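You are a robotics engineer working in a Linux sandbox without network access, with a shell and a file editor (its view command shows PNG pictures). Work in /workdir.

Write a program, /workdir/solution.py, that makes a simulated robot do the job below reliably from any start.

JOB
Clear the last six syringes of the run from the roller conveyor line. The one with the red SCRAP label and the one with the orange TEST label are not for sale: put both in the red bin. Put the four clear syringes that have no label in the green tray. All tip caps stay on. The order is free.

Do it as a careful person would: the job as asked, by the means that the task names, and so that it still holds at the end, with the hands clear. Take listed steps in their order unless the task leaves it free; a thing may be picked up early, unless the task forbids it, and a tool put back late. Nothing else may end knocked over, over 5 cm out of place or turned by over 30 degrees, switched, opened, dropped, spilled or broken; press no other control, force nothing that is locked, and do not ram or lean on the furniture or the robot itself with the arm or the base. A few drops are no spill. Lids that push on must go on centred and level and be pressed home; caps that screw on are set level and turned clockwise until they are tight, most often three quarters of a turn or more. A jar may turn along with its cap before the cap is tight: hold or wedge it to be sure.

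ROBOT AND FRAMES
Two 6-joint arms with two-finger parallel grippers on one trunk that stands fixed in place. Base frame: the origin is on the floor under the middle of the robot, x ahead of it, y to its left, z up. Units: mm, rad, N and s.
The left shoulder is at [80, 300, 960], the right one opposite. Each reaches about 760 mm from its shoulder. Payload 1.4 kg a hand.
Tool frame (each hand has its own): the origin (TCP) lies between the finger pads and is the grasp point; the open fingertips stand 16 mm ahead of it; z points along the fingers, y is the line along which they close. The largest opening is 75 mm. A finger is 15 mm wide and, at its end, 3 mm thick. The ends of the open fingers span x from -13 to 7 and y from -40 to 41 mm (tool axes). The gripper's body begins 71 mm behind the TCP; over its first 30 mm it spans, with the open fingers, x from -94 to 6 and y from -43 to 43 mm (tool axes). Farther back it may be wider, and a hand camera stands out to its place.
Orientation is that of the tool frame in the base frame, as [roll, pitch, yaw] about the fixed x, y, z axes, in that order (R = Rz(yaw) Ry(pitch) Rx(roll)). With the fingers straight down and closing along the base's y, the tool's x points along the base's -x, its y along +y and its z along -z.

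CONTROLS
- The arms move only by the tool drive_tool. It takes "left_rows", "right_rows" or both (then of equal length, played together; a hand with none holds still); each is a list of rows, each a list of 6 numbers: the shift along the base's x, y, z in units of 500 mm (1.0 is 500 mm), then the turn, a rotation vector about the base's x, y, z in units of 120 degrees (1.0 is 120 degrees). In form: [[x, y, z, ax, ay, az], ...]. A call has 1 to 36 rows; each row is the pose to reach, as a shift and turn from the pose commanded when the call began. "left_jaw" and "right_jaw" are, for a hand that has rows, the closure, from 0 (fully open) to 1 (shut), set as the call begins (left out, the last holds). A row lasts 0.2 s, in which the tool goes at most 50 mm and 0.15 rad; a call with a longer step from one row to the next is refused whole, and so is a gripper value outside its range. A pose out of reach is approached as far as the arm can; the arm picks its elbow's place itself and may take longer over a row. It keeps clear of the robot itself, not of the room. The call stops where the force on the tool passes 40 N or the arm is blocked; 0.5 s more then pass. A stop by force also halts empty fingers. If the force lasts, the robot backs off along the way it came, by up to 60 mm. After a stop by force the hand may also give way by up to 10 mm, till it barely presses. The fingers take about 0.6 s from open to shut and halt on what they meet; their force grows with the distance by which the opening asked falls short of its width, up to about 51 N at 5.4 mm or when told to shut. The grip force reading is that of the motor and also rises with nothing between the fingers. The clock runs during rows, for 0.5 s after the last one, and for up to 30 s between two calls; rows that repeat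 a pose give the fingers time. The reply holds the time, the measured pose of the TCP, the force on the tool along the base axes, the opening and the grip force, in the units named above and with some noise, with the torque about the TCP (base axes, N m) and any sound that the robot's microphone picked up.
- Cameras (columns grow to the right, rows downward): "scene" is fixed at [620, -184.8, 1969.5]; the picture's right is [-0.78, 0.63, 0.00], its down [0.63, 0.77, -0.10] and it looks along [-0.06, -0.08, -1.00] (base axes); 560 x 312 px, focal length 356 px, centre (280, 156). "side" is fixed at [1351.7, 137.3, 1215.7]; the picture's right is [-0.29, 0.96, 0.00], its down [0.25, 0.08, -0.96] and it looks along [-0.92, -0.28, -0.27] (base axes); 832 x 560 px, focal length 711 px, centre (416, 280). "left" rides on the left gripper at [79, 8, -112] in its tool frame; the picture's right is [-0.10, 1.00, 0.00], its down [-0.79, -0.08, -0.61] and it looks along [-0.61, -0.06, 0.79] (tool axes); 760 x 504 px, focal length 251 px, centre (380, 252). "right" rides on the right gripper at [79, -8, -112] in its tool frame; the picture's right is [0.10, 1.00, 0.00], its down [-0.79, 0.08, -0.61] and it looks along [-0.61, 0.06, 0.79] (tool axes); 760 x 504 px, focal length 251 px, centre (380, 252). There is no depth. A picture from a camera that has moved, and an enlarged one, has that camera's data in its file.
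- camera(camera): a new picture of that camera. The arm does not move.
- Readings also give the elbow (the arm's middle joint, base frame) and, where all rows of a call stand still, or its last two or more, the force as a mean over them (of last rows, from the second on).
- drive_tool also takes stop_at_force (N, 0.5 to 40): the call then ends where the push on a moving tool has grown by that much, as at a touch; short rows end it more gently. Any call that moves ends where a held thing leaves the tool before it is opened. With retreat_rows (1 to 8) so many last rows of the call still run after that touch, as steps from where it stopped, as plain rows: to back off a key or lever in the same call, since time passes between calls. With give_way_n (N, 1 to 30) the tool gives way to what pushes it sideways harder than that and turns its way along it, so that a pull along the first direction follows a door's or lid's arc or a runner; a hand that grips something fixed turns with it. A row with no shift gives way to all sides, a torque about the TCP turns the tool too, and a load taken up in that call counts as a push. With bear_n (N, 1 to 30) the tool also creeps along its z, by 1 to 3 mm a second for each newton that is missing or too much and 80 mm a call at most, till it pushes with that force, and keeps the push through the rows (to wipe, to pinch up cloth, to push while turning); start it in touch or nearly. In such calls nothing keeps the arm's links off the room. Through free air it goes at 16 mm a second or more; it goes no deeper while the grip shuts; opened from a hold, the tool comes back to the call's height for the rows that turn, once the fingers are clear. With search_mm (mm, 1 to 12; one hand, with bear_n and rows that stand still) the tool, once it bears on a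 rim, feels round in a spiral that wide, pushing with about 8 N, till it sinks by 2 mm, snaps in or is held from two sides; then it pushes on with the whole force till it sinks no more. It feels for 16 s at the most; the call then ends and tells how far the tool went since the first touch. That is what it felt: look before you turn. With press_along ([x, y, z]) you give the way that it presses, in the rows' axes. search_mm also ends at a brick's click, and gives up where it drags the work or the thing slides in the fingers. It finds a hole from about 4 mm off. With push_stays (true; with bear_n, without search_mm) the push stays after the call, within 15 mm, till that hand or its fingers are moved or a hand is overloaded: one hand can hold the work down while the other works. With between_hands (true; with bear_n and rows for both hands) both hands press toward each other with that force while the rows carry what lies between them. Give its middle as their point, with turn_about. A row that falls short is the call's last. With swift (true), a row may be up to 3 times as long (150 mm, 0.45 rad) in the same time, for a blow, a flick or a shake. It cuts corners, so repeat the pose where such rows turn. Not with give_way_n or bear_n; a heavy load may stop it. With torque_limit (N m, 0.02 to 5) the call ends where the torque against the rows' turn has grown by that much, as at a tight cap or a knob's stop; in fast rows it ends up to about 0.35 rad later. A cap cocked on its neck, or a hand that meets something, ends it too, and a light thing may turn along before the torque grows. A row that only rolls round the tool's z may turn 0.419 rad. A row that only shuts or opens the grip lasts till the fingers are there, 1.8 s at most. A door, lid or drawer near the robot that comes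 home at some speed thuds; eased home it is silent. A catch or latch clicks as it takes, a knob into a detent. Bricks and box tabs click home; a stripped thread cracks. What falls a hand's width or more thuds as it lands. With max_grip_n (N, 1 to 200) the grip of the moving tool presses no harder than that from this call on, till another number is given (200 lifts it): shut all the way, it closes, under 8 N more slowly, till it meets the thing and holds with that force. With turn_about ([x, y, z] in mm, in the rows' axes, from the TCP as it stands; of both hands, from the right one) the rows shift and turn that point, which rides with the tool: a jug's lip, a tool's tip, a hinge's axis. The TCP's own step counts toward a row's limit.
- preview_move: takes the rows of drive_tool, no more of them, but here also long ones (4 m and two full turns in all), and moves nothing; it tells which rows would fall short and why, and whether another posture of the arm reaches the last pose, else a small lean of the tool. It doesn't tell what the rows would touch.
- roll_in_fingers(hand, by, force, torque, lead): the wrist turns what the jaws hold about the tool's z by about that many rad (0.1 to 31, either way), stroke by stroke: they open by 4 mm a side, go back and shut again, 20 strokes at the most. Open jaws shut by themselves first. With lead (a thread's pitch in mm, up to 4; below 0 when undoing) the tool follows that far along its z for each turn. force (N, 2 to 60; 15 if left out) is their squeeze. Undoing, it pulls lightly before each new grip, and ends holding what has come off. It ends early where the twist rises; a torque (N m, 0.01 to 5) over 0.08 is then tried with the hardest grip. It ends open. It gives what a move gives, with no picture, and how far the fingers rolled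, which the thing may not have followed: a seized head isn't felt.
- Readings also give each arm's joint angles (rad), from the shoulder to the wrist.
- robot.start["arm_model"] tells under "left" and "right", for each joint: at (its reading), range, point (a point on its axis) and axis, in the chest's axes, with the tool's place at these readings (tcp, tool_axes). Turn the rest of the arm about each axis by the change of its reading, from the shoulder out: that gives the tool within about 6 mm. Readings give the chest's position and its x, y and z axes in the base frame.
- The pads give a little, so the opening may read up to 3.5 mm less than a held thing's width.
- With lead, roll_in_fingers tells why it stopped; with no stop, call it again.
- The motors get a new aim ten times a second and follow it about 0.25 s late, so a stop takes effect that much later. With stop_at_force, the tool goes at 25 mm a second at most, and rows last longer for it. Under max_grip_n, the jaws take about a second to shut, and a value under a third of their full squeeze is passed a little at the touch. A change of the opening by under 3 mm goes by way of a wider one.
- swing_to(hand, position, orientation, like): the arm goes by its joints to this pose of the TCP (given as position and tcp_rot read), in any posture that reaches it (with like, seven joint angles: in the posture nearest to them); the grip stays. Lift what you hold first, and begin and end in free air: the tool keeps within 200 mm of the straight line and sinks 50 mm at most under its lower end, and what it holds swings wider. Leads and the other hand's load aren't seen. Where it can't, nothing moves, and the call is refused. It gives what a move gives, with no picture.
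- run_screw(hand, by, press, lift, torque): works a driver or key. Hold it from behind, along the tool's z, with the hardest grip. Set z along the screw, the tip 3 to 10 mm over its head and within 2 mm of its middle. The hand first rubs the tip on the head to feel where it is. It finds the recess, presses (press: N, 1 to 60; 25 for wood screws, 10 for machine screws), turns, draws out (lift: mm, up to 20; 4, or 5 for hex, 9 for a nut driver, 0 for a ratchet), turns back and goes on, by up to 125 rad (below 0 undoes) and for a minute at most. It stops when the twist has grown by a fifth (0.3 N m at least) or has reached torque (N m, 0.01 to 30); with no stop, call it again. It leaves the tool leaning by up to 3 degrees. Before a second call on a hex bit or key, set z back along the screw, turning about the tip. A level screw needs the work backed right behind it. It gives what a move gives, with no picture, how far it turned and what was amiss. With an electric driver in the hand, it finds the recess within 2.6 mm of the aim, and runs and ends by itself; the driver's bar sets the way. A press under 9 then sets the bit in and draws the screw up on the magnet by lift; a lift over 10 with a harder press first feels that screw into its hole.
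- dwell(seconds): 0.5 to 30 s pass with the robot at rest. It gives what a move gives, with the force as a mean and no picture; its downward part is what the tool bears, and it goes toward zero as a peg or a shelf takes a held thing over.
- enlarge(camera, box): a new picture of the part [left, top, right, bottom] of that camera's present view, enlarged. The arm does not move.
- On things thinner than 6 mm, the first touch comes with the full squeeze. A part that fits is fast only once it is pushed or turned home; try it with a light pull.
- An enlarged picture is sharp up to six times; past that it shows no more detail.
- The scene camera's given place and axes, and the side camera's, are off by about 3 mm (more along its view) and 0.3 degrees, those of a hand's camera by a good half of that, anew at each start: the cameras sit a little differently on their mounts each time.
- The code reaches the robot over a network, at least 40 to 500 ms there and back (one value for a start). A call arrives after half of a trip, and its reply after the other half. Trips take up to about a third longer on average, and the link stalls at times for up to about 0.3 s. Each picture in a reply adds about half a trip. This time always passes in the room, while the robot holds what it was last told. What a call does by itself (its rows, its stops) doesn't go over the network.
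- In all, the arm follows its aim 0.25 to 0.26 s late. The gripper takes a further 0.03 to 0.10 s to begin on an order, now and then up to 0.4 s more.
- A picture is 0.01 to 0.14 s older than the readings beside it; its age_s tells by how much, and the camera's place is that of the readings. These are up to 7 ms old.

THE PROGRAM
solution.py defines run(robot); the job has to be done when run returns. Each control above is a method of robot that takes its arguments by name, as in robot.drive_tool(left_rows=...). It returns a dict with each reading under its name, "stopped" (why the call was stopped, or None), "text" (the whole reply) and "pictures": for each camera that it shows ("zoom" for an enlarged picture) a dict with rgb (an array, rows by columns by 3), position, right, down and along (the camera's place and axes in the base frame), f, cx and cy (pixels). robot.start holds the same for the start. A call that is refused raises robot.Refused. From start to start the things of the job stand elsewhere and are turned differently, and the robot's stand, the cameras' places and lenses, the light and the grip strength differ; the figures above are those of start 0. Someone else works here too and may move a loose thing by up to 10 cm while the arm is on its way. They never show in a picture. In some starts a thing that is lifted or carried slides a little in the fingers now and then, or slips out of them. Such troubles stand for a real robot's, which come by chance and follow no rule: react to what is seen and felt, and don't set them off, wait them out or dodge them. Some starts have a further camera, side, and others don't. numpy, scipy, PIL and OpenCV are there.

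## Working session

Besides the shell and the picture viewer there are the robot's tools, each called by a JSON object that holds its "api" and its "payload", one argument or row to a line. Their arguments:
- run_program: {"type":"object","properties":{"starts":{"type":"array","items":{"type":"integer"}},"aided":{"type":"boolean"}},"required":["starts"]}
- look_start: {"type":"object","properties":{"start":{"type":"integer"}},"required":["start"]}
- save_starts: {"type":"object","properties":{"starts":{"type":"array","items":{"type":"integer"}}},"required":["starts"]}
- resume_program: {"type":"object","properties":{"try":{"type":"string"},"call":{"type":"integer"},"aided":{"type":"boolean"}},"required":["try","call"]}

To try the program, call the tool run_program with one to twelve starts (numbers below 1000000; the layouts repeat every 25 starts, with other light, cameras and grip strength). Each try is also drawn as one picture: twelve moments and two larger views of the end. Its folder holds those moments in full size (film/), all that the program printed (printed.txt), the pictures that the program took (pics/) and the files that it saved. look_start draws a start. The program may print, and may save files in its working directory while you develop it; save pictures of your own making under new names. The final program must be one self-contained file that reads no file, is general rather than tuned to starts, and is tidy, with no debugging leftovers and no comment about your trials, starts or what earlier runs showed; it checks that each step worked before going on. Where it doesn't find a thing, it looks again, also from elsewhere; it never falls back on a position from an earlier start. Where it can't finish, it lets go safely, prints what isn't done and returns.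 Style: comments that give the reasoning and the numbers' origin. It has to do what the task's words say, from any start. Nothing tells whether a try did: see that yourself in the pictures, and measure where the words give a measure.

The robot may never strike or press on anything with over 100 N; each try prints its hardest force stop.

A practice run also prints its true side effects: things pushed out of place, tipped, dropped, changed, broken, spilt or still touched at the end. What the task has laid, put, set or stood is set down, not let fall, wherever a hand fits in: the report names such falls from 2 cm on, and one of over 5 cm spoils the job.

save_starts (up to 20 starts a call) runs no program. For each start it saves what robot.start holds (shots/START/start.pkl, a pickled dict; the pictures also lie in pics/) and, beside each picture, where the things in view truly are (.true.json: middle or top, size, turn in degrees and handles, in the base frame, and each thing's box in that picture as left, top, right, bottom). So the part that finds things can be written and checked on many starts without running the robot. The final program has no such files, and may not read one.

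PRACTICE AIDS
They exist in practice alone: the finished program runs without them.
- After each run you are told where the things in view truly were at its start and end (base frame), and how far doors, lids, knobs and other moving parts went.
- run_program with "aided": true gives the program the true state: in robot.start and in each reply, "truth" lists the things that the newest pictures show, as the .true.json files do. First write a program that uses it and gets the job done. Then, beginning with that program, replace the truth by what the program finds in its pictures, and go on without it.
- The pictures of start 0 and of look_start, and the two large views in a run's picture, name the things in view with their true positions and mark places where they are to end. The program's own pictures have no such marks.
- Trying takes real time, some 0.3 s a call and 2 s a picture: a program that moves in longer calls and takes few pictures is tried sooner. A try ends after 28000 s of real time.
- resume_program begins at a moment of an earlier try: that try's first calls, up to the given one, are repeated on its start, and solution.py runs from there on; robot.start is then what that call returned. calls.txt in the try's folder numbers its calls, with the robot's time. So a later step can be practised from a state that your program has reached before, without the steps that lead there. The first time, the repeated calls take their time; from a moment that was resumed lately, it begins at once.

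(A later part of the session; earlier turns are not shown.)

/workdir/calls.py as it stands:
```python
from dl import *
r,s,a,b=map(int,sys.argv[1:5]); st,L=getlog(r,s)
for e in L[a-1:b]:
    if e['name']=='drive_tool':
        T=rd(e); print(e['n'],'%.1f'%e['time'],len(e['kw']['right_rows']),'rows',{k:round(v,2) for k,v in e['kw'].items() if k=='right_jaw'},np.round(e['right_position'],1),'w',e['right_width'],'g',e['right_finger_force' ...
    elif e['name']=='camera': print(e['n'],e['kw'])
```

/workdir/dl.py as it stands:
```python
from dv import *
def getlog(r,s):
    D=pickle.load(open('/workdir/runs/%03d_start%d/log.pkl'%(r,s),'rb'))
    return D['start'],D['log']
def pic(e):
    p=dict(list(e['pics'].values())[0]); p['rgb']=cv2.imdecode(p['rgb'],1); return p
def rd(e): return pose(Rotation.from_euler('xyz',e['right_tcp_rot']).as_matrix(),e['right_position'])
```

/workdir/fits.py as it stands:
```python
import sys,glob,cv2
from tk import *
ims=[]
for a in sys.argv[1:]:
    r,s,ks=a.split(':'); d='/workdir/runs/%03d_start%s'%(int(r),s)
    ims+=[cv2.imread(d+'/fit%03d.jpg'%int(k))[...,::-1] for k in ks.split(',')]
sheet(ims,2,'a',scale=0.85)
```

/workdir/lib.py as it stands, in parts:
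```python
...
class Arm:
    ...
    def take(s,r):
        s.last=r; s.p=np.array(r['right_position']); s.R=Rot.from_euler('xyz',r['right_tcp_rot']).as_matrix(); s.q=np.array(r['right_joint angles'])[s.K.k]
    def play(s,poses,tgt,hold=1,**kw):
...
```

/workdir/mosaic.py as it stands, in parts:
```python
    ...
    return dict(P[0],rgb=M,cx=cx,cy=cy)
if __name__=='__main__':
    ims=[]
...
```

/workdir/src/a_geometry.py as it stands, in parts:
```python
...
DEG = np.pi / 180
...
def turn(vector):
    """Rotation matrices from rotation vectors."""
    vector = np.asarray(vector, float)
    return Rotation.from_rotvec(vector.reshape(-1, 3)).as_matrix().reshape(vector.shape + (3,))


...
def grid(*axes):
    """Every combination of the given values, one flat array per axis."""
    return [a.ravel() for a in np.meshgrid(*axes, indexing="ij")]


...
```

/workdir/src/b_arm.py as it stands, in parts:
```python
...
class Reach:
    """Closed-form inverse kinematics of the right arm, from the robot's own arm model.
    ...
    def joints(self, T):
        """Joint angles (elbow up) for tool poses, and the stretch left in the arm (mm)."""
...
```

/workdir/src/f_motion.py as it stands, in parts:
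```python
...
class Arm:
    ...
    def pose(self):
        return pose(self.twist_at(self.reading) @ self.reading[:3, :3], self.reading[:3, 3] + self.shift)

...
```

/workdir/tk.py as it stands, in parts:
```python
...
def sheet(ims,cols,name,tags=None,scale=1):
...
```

View /workdir/view/a.png

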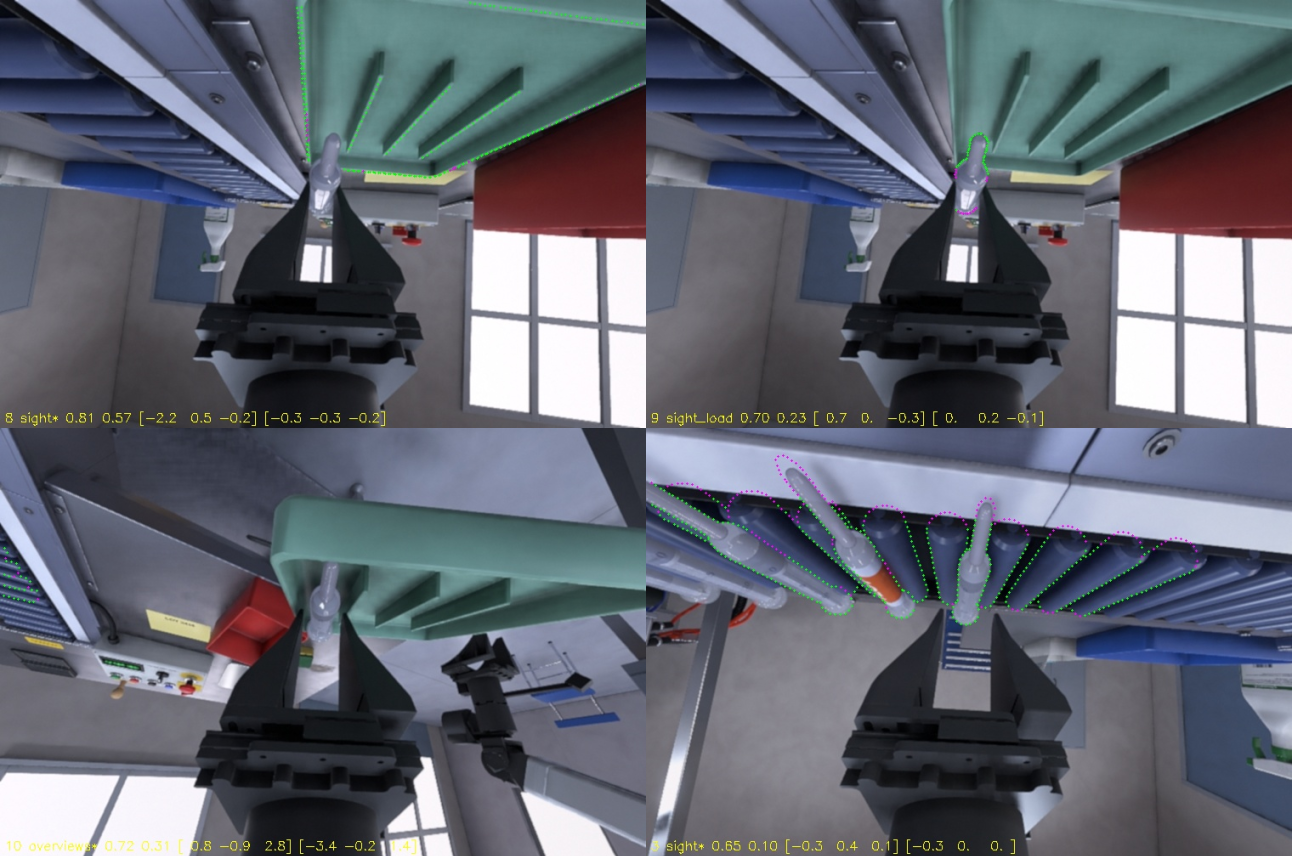

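```bash
cd /workdir; for s in 25 34; do grep -v -e spot -e find_box -e find_line -e '^right' -e '^chest' runs/011_start$s/notes.txt | cut -c1-100 | grep -B7 -m2 TROUBLE; echo; done; grep -v -e spot -e find_box -e find_line -e '^right' -e '^chest' runs/011_start38/notes.txt | cut -c1-100 | head -50
```

```text
 11.1 label False 0.0
 11.1 grasp [-45. -45. -28.] 19.0 11.0
 17.5  fit 3 sight* 0.55 0.13 [ 1.8 -1.3  0.9] [-0.1 -0.  -0.1]
 17.5  fit 4 sight_syringe* 0.87 0.29 [ 0.5 -0.6  0. ] [0. 0. 0.]
 19.4  fit 5 sight* 0.62 0.16 [ 1.  -0.1  0.1] [ 0.   0.1 -0.1]
 19.4  fit 6 sight_syringe* 0.83 0.25 [-0.2  0.2  0. ] [0. 0. 0.]
 20.8  fit 7 sight* 0.53 0.15 [-0.6 -0.2  0.1] [ 0.  -0.   0.2]
 20.8 TROUBLE the conveyor does not look as expected
 32.3 survey 6 [(682.0, -84.0, 25), (571.0, 48.0, 45)]
 32.3 --- [ 758. -303.  890.] False
 39.5  fit 8 sight* 0.64 0.20 [-2.9  1.1 -1.1] [ 0.  -0.1  0.3]
 39.5  fit 9 sight_syringe* 0.37 0.27 [ 0.1 -0.4  0. ] [0. 0. 0.]
 39.5 TROUBLE a syringe is not where it was

  3.6 survey 6 [(608.0, -373.0, 161), (590.0, -138.0, 94)]
  3.6 --- [ 508. -597.  890.] False
 12.6  fit 1 sight* 0.70 0.17 [15.8 -9.4 -0.9] [ 0.6 -2.3 -1.8]
 12.6  fit 2 sight_syringe* 0.80 0.23 [-0.1 -4.9  0. ] [0. 0. 0.]
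 12.6 label False 0.0
 12.6 grasp [-55. -45.  -0.] -8.0 23.0
 15.4  fit 3 sight* 0.52 0.11 [0.1 0.9 0.9] [ 0.2 -0.   0.1]
 15.4 TROUBLE the conveyor does not look as expected
--
164.5  fit 38 sight* 0.78 0.40 [ 1.  -0.3  0.4] [-0.   0.2 -0.1]
164.5  fit 39 sight_load 0.79 0.16 [-0.3  0.1 -0.5] [ 0.2  0.5 -0.1]
164.5 release 6 [0.  0.  4.5] [-10. -39.  -0.] 53.0
168.1 down [-0.6  0.  -1.1]
183.0  fit 40 overviews* 0.00 0.00 [0. 0. 0.] [0. 0. 0.]
186.0  fit 42 overviews* 0.65 0.15 [ 28.7 -12.5   2.2] [-0.8  1.2 -0.6]
188.7  fit 44 overviews* 0.14 0.01 [17.   1.8  9. ] [-1.9 -2.5  1.7]
188.7 TROUBLE the conveyor, the tray or the bin was not found

  0.0  fit 0 find_mount 0.96 0.80 [ 2.5 -0.2 -0.7] [0. 0. 0.]
  3.0 survey 6 [(661.0, -96.0, 45), (500.0, 41.0, 125)]
  3.0 --- [ 719. -353.  890.] True
 11.8  fit 1 sight* 0.71 0.13 [-3.7  4.8  1.2] [-0.8 -0.9 -1.1]
 11.8  fit 2 sight_syringe* 0.74 0.19 [-0.4  0.5  0. ] [0. 0. 0.]
 11.8 label True 0.59
 11.8 grasp [-40. -45. -20.] 7.0 24.0
 14.4  fit 3 sight* 0.68 0.14 [0.  2.4 0.2] [-0.1 -0.   0.2]
 14.4  fit 4 sight_syringe* 0.78 0.18 [ 0.1 -0.1  0. ] [0. 0. 0.]
 16.9 pressed [ 4.4 -0.6  7.9]
 19.1 shut 17.0 [ 4.1 -1.3  1.3]
 21.1  fit 5 sight_load 0.74 0.18 [ 0.  -0.4  0.7] [ 2.3  2.3 -1.1]
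 21.1 release 31 [ 0.  0. 16.] [ 90. -48.  36.] 44.0
 29.6  fit 6 sight* 0.77 0.50 [-0.3  4.1 -1.3] [-0.2  0.9  0.6]
 29.6  fit 7 sight_load 0.58 0.13 [ 1.5 -2.1  0.1] [-0. -0. -0.]
 29.6 release 49 [ 0.   0.  20.8] [ 89. -48.  36.] 40.0
 30.8  fit 8 sight* 0.78 0.56 [-0.4  0.5 -0. ] [-0.   0.1  0.1]
 30.8  fit 9 sight_load 0.60 0.13 [ 0.6 -0.8  0.2] [-0.2 -0.1 -0. ]
 30.8 release 51 [ 0.   0.  21.4] [ 89. -48.  36.] 40.0
 37.6 down [ 1.7  5.7 18.6]
 39.4 CALL 32 None , -186.5, 1118.7]
heard: pop
 47.9 survey 5 [(661.0, -96.0, 45), (503.0, 41.0, 131)]
 51.5 survey 5 [(661.0, -96.0, 45), (503.0, 41.0, 131)]
 55.3  fit 10 overviews* 0.69 0.12 [ 0.8  1.2 -5.4] [-0.6 -1.1 -1.3]
 55.3 survey 6 [(661.0, -96.0, 45), (503.0, 41.0, 131)]
 55.3 --- [ 654. -136.  874.] False
 60.4  fit 11 sight* 0.40 0.00 [  1.8 -11.7  10.6] [ 3.4 -0.6  1.4]
 60.4  fit 12 sight_syringe* 0.03 0.00 [-0.5  1.8  0.8] [ 0.3 -1.   1.9]
 60.4 TROUBLE a syringe is not where it was
 71.1 survey 5 [(688.0, -83.0, 44), (503.0, 41.0, 131)]
 74.7 survey 5 [(688.0, -83.0, 44), (503.0, 41.0, 131)]
 78.4  fit 13 overviews* 0.79 0.20 [ 0.5 -2.9  2.1] [-0.1  0.2  0.2]
 78.4 survey 6 [(688.0, -83.0, 44), (503.0, 41.0, 131)]
 78.4 --- [ 765. -309.  890.] False
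 84.0  fit 14 sight* 0.70 0.11 [ 0.2 -3.6  1.7] [ 0.4 -0.2 -0.5]
 84.0  fit 15 sight_syringe* 0.87 0.33 [ 1.  -1.2  0. ] [0. 0. 0.]
 84.0 label False 0.0
 84.0 grasp [-45. -45. -28.] 29.0 12.0
 88.8  fit 16 sight* 0.59 0.15 [-0.3  0.6 -0.7] [-0.2  0.1  0.2]
 88.8  fit 17 sight_syringe* 0.83 0.30 [ 0.3 -0.4  0. ] [0. 0. 0.]
 90.1  fit 18 sight* 0.55 0.15 [-0.2 -0.3  0.2] [-0.   0.   0.1]
 90.1  fit 19 sight_syringe* 0.86 0.35 [ 0.1 -0.1  0. ] [0. 0. 0.]
 92.8 pressed [4.5 0.  9.6]
 95.2 shut 15.2 [ 3.  -3.9  4.1]
 97.4  fit 20 sight_load 0.89 0.73 [ 0.2  0.  -0.6] [ 0.8  0.8 -0.1]
 97.4 release 7 [0.  0.  4.5] [ 25. -47.  12.] 42.0
103.3  fit 21 sight* 0.91 0.77 [ 0.9  5.  -0.5] [0.7 0.3 0.1]
103.3  fit 22 sight_load 0.58 0.23 [-1.8 -1.7 -0.7] [ 0.6 -0.6 -0.3]
103.3 release 8 [0.  0.  4.5] [ 25. -46.  18.] 43.0
```

```bash
cd /workdir; python calls.py 11 38 27 34; python fits.py 11:38:8,10,11,18 11:25:7,9
```

```text
27 32.1 3 rows {} [517.6  79.  965.7] w 17.0 g 27.9 F [-12.0, -4.1, -2.5]   
28 33.3 3 rows {} [521.4  83.5 952.5] w 16.9 g 29.1 F [11.9, 4.8, 1.9]   
29 34.7 4 rows {} [521.6  84.6 946.9] w 16.9 g 29.6 F [6.5, 2.5, 4.1]   
30 36.2 5 rows {} [519.   83.3 932.9] w 17.2 g 30.1 F [1.4, 0.3, 5.0]   
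31 37.6 4 rows {} [519.4  83.5 924.5] w 17.4 g 32.2 F [0.0, 0.1, 7.8]   
32 39.4 5 rows {'right_jaw': 0.64} [511.8  71.  886.8] w 26.8 g 0.0 F [-5.2, -2.3, 2.5]  heard: pop 
33 42.1 11 rows {} [513.7  69.4 979.3] w 26.7 g 0.2 F [-1.4, 0.0, 0.0]   
34 47.9 26 rows {} [ 237.9 -186.5 1020.6] w 26.7 g 0.1 F [2.8, 2.2, 3.9]   
```

View /workdir/view/a.png

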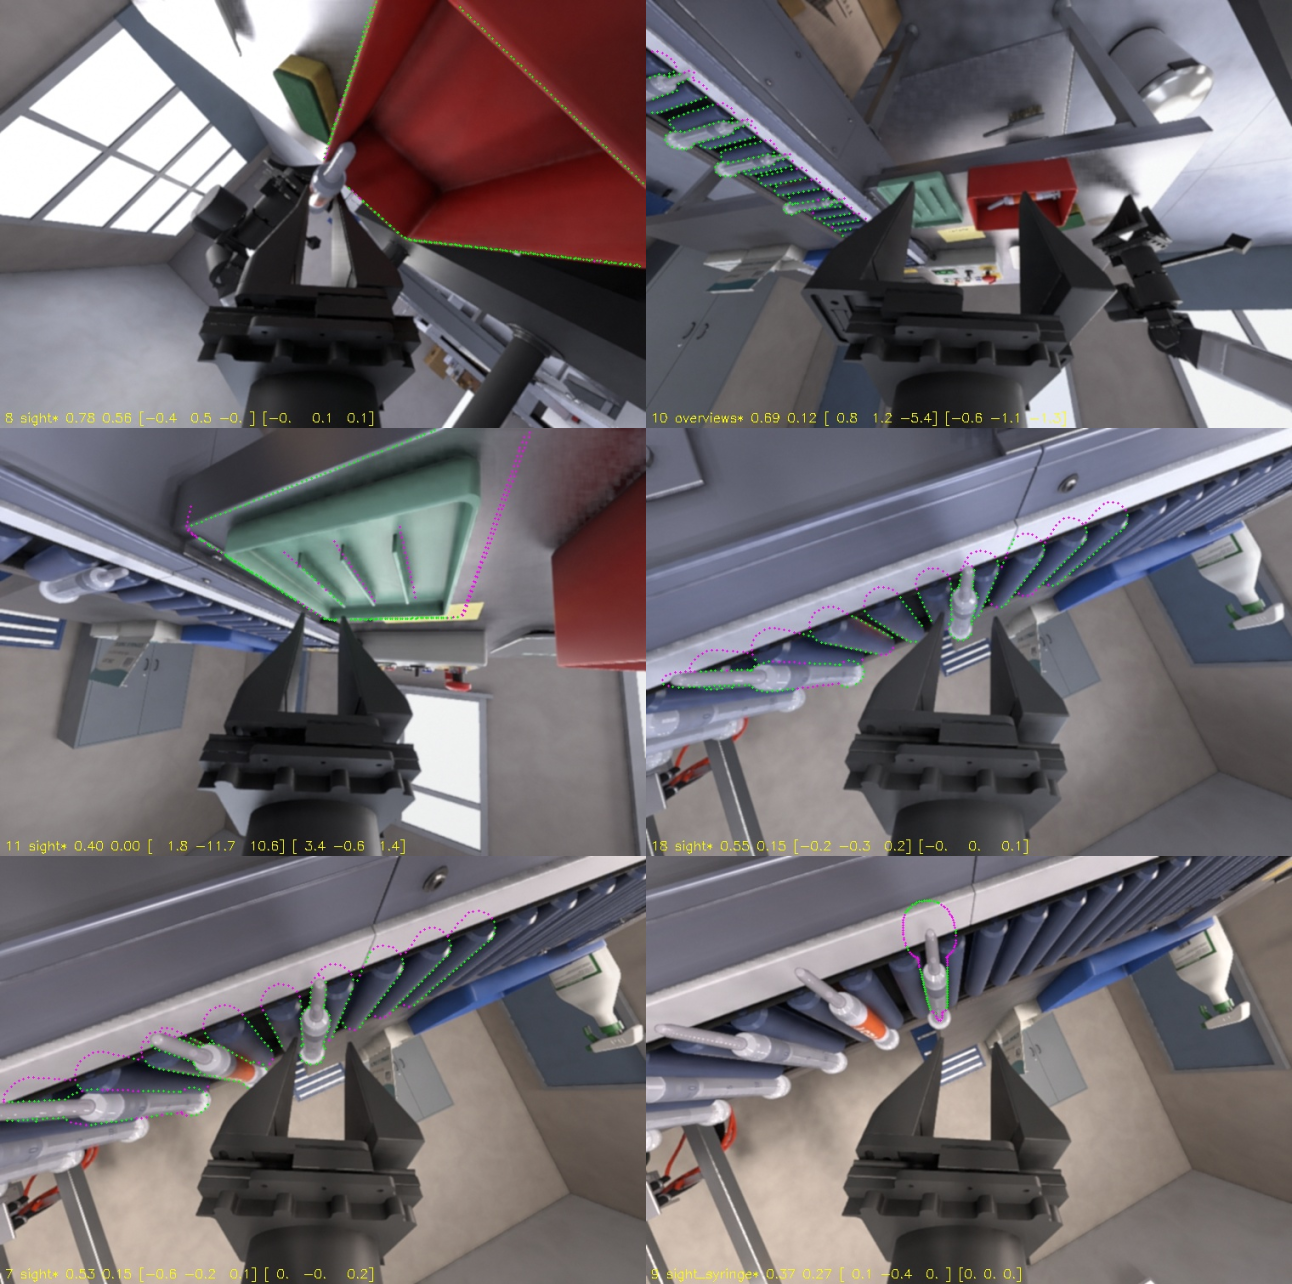

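```bash
cd /workdir; cat > fric.py <<'E'
from dl import *
def data(r,s):
    st,L=getlog(r,s); R=Reach(st); aim=rd(st); out=[]
    for e in L:
        if e['name']!='drive_tool': continue
        rows=np.array(e['kw']['right_rows']); P=pose(turn(rows[:,3:]*120*DEG)@aim[:3,:3],aim[:3,3]+rows[:,:3]*500)
        out.append(dict(n=e['n'],path=R.joints(np.concatenate([aim[None],P]))[0],q=R.joints(rd(e))[0],aim=P[-1],T=rd(e),F=e['right_ft_force'],stretch=R.joints(P[-1])[1],jq=e['right_joint angles']))
        aim=rd(e) if e['stopped'] or 'out of reach' in e['text'] else P[-1]
    return R,out
if __name__=='__main__':
    import matplotlib; matplotlib.use('Agg'); import matplotlib.pyplot as plt
    fig,ax=plt.subplots(4,6,figsize=(16,9))
    for i,s in enumerate((26,27,32,47)):
        R,D=data(11,s); dq=np.diff([d['q'] for d in D],axis=0); e=np.array([d['path'][-1]-d['q'] for d in D])[1:]
        last=np.array([d['path'][-1]-d['path'][max(0,len(d['path'])-4)] for d in D])[1:]
        for j in range(6): ax[i,j].scatter(np.clip(np.where(abs(dq[:,j])>.1,last[:,j],dq[:,j]),-.1,.1),e[:,j]*1000,s=8,c=[np.hypot(*(d['T'][:2,3]-R.foot[:2])) for d in D[1:]]); ax[i,j].grid(); ax[i,j].set_ylim(-40,40)
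    plt.tight_layout(); plt.savefig('view/a.png',dpi=90)
E
python fric.py && echo ok
```

```text
Traceback (most recent call last):
  File "/workdir/fric.py", line 11, in <module>
    import matplotlib; matplotlib.use('Agg'); import matplotlib.pyplot as plt
    ^^^^^^^^^^^^^^^^^
ModuleNotFoundError: No module named 'matplotlib'
```

```bash
cd /workdir; cat >> tk.py <<'E'
def scat(x,y,c,xl,yl,w=250,h=200,title=''):
    im=np.full((h,w,3),255,np.uint8); X=lambda v:int((v-xl[0])/(xl[1]-xl[0])*(w-1)); Y=lambda v:int((yl[1]-v)/(yl[1]-yl[0])*(h-1))
    for k in np.linspace(*yl,9): cv2.line(im,(0,Y(k)),(w,Y(k)),(225,225,225))
    cv2.line(im,(X(0),0),(X(0),h),(120,120,120)); cv2.line(im,(0,Y(0)),(w,Y(0)),(120,120,120)); cv2.rectangle(im,(0,0),(w-1,h-1),(0,0,0))
    c=np.asarray(c,float); c=(c-c.min())/(np.ptp(c)+1e-9)
    for a,b,k in zip(x,y,c): cv2.circle(im,(X(a),Y(np.clip(b,*yl))),2,(int(255*k),0,int(255*(1-k))),-1)
    return cv2.putText(im,title,(3,12),0,.4,(0,0,0))
E
python - <<'E'
s=open('/workdir/fric.py').read(); s=s[:s.index("if __name__")]+'''if __name__=='__main__':
    from tk import scat
    ims=[]
    for i,s in enumerate((26,27,32,47)):
        R,D=data(11,s); dq=np.diff([d['q'] for d in D],axis=0); e=np.array([d['path'][-1]-d['q'] for d in D])[1:]
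        last=np.array([d['path'][-1]-d['path'][max(0,len(d['path'])-4)] for d in D])[1:]
        for j in range(6): ims.append(scat(np.clip(np.where(abs(dq[:,j])>.1,last[:,j],dq[:,j]),-.1,.1),e[:,j]*1000,[np.hypot(*(d['T'][:2,3]-R.foot[:2])) for d in D[1:]],(-.11,.11),(-40,40),title='%d j%d'%(s,j+1)))
    sheet(ims,6,'a')
'''
open('/workdir/fric.py','w').write(s)
E
python fric.py && echo ok
```

```text
ok
```

View /workdir/view/a.png

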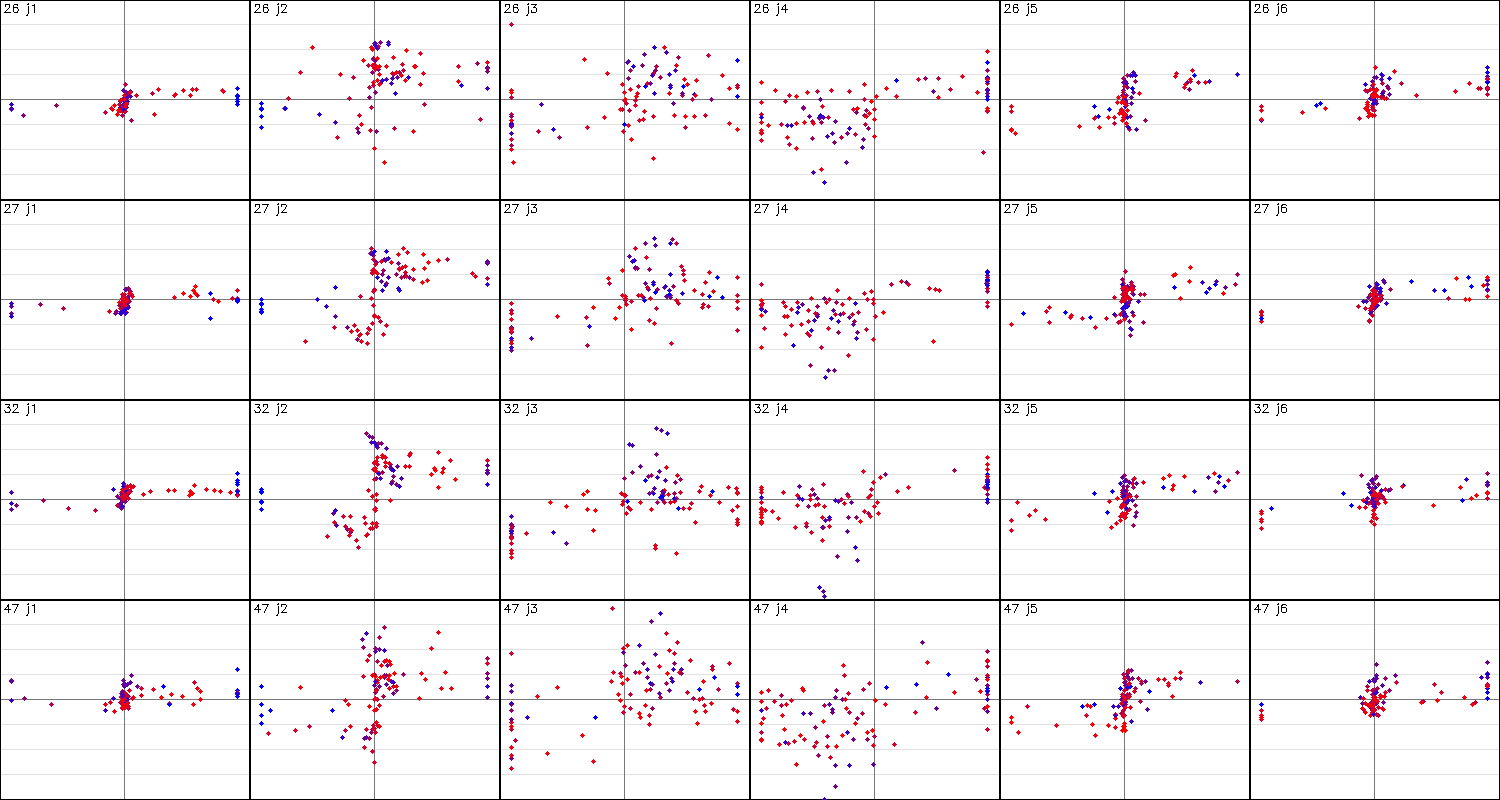

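```bash
cd /workdir; cat > fric2.py <<'E'
from fric import *
from scipy.optimize import least_squares
def jac(R,T):
    q=R.joints(T)[0]; J=[]
    for k in range(6):
        v=np.zeros(6); v[k]=1e-2 if k<3 else 1e-4
        J.append((R.joints(pose(turn(v[3:])@T[:3,:3],T[:3,3]+v[:3]))[0]-q)/v[k])
    return np.linalg.inv(np.array(J).T)
S={}
for s in (26,27,32,47,38):
    R,D=data(11,s)
    for d in D: d['J']=jac(R,d['T'])
    S[s]=D
def res(dd,D,full=False):
    s=np.zeros(6); out=[]; eo=None
    for i,d in enumerate(D):
        so=s.copy()
        for a in np.diff(d['path'],axis=0): s=np.clip(s+a,-dd,dd)
        e=d['path'][-1]-d['q']
        move=np.linalg.norm(d['aim'][:3,3]-D[i-1]['aim'][:3,3])
        nxt=D[i+1] if i+1<len(D) else d
        still=lambda k:np.abs(np.diff(D[min(k,len(D)-1)]['path'],axis=0)).max()<1e-6
        if i and 3<move<70 and not still(i+1) and not still(i-1) and d['stretch']>15: out.append((d['J']@((e-eo)-(s-so)))[:3])
        eo=e
    return np.array(out)
x0=np.array([3,13,8,7,6,5.])/1000
al=least_squares(lambda x:np.concatenate([res(np.r_[x,.005],D).ravel() for D in S.values()]),x0[:5],loss='soft_l1').x; print(al*1000)
for s,D in S.items():
    x=least_squares(lambda x:res(np.r_[x,.005],D).ravel(),x0[:5],loss='soft_l1').x
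    f=lambda r:'rms %s p95 %s'%(np.sqrt((r**2).mean(0)).round(1),np.percentile(abs(r),95,axis=0).round(1))
    print(s,(x*1000).round(1),len(res(x0,D)),'| none',f(res(x0*0,D)),'| all',f(res(np.r_[al,.005],D)),'| own',f(res(np.r_[x,.005],D)))
E
python fric2.py
```

```text
[ 2.0327348  14.12410066  7.76233038  5.80826355  4.57427868]
26 [ 2.7 14.7  8.5  6.4  4.9] 40 | none rms [1.1 1.6 3.8] p95 [1.9 4.4 9.6] | all rms [0.7 0.8 1.7] p95 [1.2 1.6 3.3] | own rms [0.7 0.7 1.7] p95 [1.2 1.6 3.1]
27 [ 1.8 14.7  8.7  5.9  5.7] 41 | none rms [1.1 1.5 5. ] p95 [2.8 3.7 9.8] | all rms [0.8 0.7 2.4] p95 [1.8 1.5 4.5] | own rms [0.8 0.7 2.3] p95 [1.9 1.5 4.5]
32 [ 1.8 15.1  8.5  5.9  2. ] 39 | none rms [1.1 1.3 5.4] p95 [ 2.   3.3 10.9] | all rms [0.6 0.6 1.6] p95 [0.9 1.2 3.4] | own rms [0.5 0.6 1.5] p95 [1.  1.2 3.3]
47 [ 0.5 10.   5.7  5.1  2.9] 41 | none rms [1.2 1.1 4.6] p95 [2.6 2.2 9.4] | all rms [1.1 1.  3.7] p95 [2.4 1.9 6.7] | own rms [1.1 0.9 3.1] p95 [2.1 1.7 6.7]
38 [ 4.6 13.1  5.9  5.7  3.9] 38 | none rms [1.4 2.2 7. ] p95 [ 3.4  5.6 16.2] | all rms [1.2 1.5 4.4] p95 [2.2 3.7 7.9] | own rms [1.2 1.5 4.4] p95 [1.9 3.8 6.9]
```

```bash
cd /workdir; for s in 26 27 47; do grep survey runs/011_start$s/notes.txt | cut -c14-70 | tr '\n' ' ' | tr -d '[]' | sed 's/\.0//g'; echo; done; grep -h sight_load runs/011_start{26,27,32,47}/notes.txt | tr -d '[]' | awk '{m=sqrt($7*$7+$8*$8+$9*$9); r=sqrt($10*$10+$11*$11+$12*$12); if (m>3||r>3||$5<0.55) print}'; grep spot runs/011_start25/notes.txt | head -14
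```

```text
6 (637, -342, 88), (638, -174, 0) 6 (637, -342, 88), (638, -174, 0) 6 (636, -342, 88), (638, -174, 0) 6 (636, -342, 88), (638, -174, 0) 6 (632, -342, 88), (638, -174, 0) 6 (632, -342, 88), (638, -174, 0) 6 (632, -342, 88), (638, -174, 0) 
6 (586, -328, 0), (571, -166, 169) 6 (576, -330, 5), (571, -166, 169) 6 (576, -330, 5), (571, -166, 169) 6 (576, -330, 5), (571, -166, 169) 6 (577, -324, 5), (571, -166, 169) 6 (577, -324, 5), (571, -166, 169) 6 (577, -324, 5), (571, -165, 169) 
6 (600, -331, 102), (587, -117, 95) 6 (600, -331, 102), (587, -117, 95) 6 (600, -331, 101), (587, -117, 95) 6 (596, -332, 102), (587, -117, 95) 6 (595, -332, 102), (587, -117, 95) 6 (594, -333, 102), (587, -117, 95) 6 (594, -333, 102), (587, -117, 95) 
 71.7  fit 16 sight_load 0.19 0.13 -1.1  3.6  0.7  4.7 -0.   3.8
110.1  fit 25 sight_load 0.45 0.22 -0.8  2.6  1.2  4.8 -0.2  2.7
144.3  fit 34 sight_load 0.46 0.04 0.2 3.  1.3  1.7 -0.   2.1
184.3  fit 43 sight_load 0.14 0.02 -0.1  8.1 -0.7  6.7 -0.3  5.7
185.6  fit 45 sight_load 0.30 0.03 -0.4  3.6 -1.   2.7 -0.1  2.8
222.0  fit 52 sight_load 0.51 0.07  0.   0.1 -0.6 0.  0.4 0.1
223.4  fit 54 sight_load 0.44 0.05  0.5  0.  -0.3  0.  -0.  -0.1
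136.6  fit 32 sight_load 0.94 0.83  0.1 -2.8  1.4  0.6  0.  -0.3
137.7  fit 32 sight_load 0.90 0.18  0.3 -3.5  0.4  0.6 -0.   1.2
145.3  fit 34 sight_load 0.90 0.63  2.5  0.3 -1.9 -0. -0.  0.
175.0  fit 41 sight_load 0.96 0.83  0.2 -3.  -0.6  0.3 -0.  -0.1
223.3  fit 52 sight_load 0.88 0.10 -3.2 -0.3 -0.5 -0.4  3.2  1.1
 30.9  fit 7 sight_load 0.41 0.05  0.  -1.2 -0.3 -0.8 -0.1 -0.3
 68.4  fit 16 sight_load 0.27 0.06  0.5 -1.7 -0.5 -0.4 -0.1 -0.3
142.7  fit 34 sight_load 0.02 0.00 -1.   1.4 -0.1 1.2 0.3 1.2
144.2  fit 36 sight_load 0.43 0.02 -0.2  0.5 -0.4 -1.2 -0.2 -0.6
223.5  fit 52 sight_load 0.73 0.10  1.1 -3.8 -0.2 -3.6 -0.8 -1.3
  3.0 spot [ 525. -519.  890.] 135 0.76 0.83 L0.61
  3.0 spot [ 709. -343.  890.] 135 0.76 0.87 L0.71
  3.0 spot [ 618. -432.  890.] 135 0.73 0.77 L0.00
  3.0 spot [ 574. -478.  890.] 135 0.72 0.90 L0.00
  3.0 spot [ 663. -387.  890.] 135 0.69 0.75 L0.00
  3.0 spot [ 748. -293.  890.] 135 0.67 0.59 L0.00
 32.3 spot [ 709. -343.  890.] 135 0.75 0.88 L0.72
 32.3 spot [ 525. -519.  890.] 135 0.75 0.69 L0.58
 32.3 spot [ 618. -432.  890.] 135 0.73 0.78 L0.00
 32.3 spot [ 574. -478.  890.] 135 0.72 0.90 L0.00
 32.3 spot [ 663. -387.  890.] 135 0.69 0.75 L0.00
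 32.3 spot [ 748. -293.  890.] -45 0.67 0.55 L0.00
 48.4 spot [ 709. -343.  890.] 135 0.75 0.88 L0.71
 48.4 spot [ 525. -519.  890.] 135 0.75 0.70 L0.59
```

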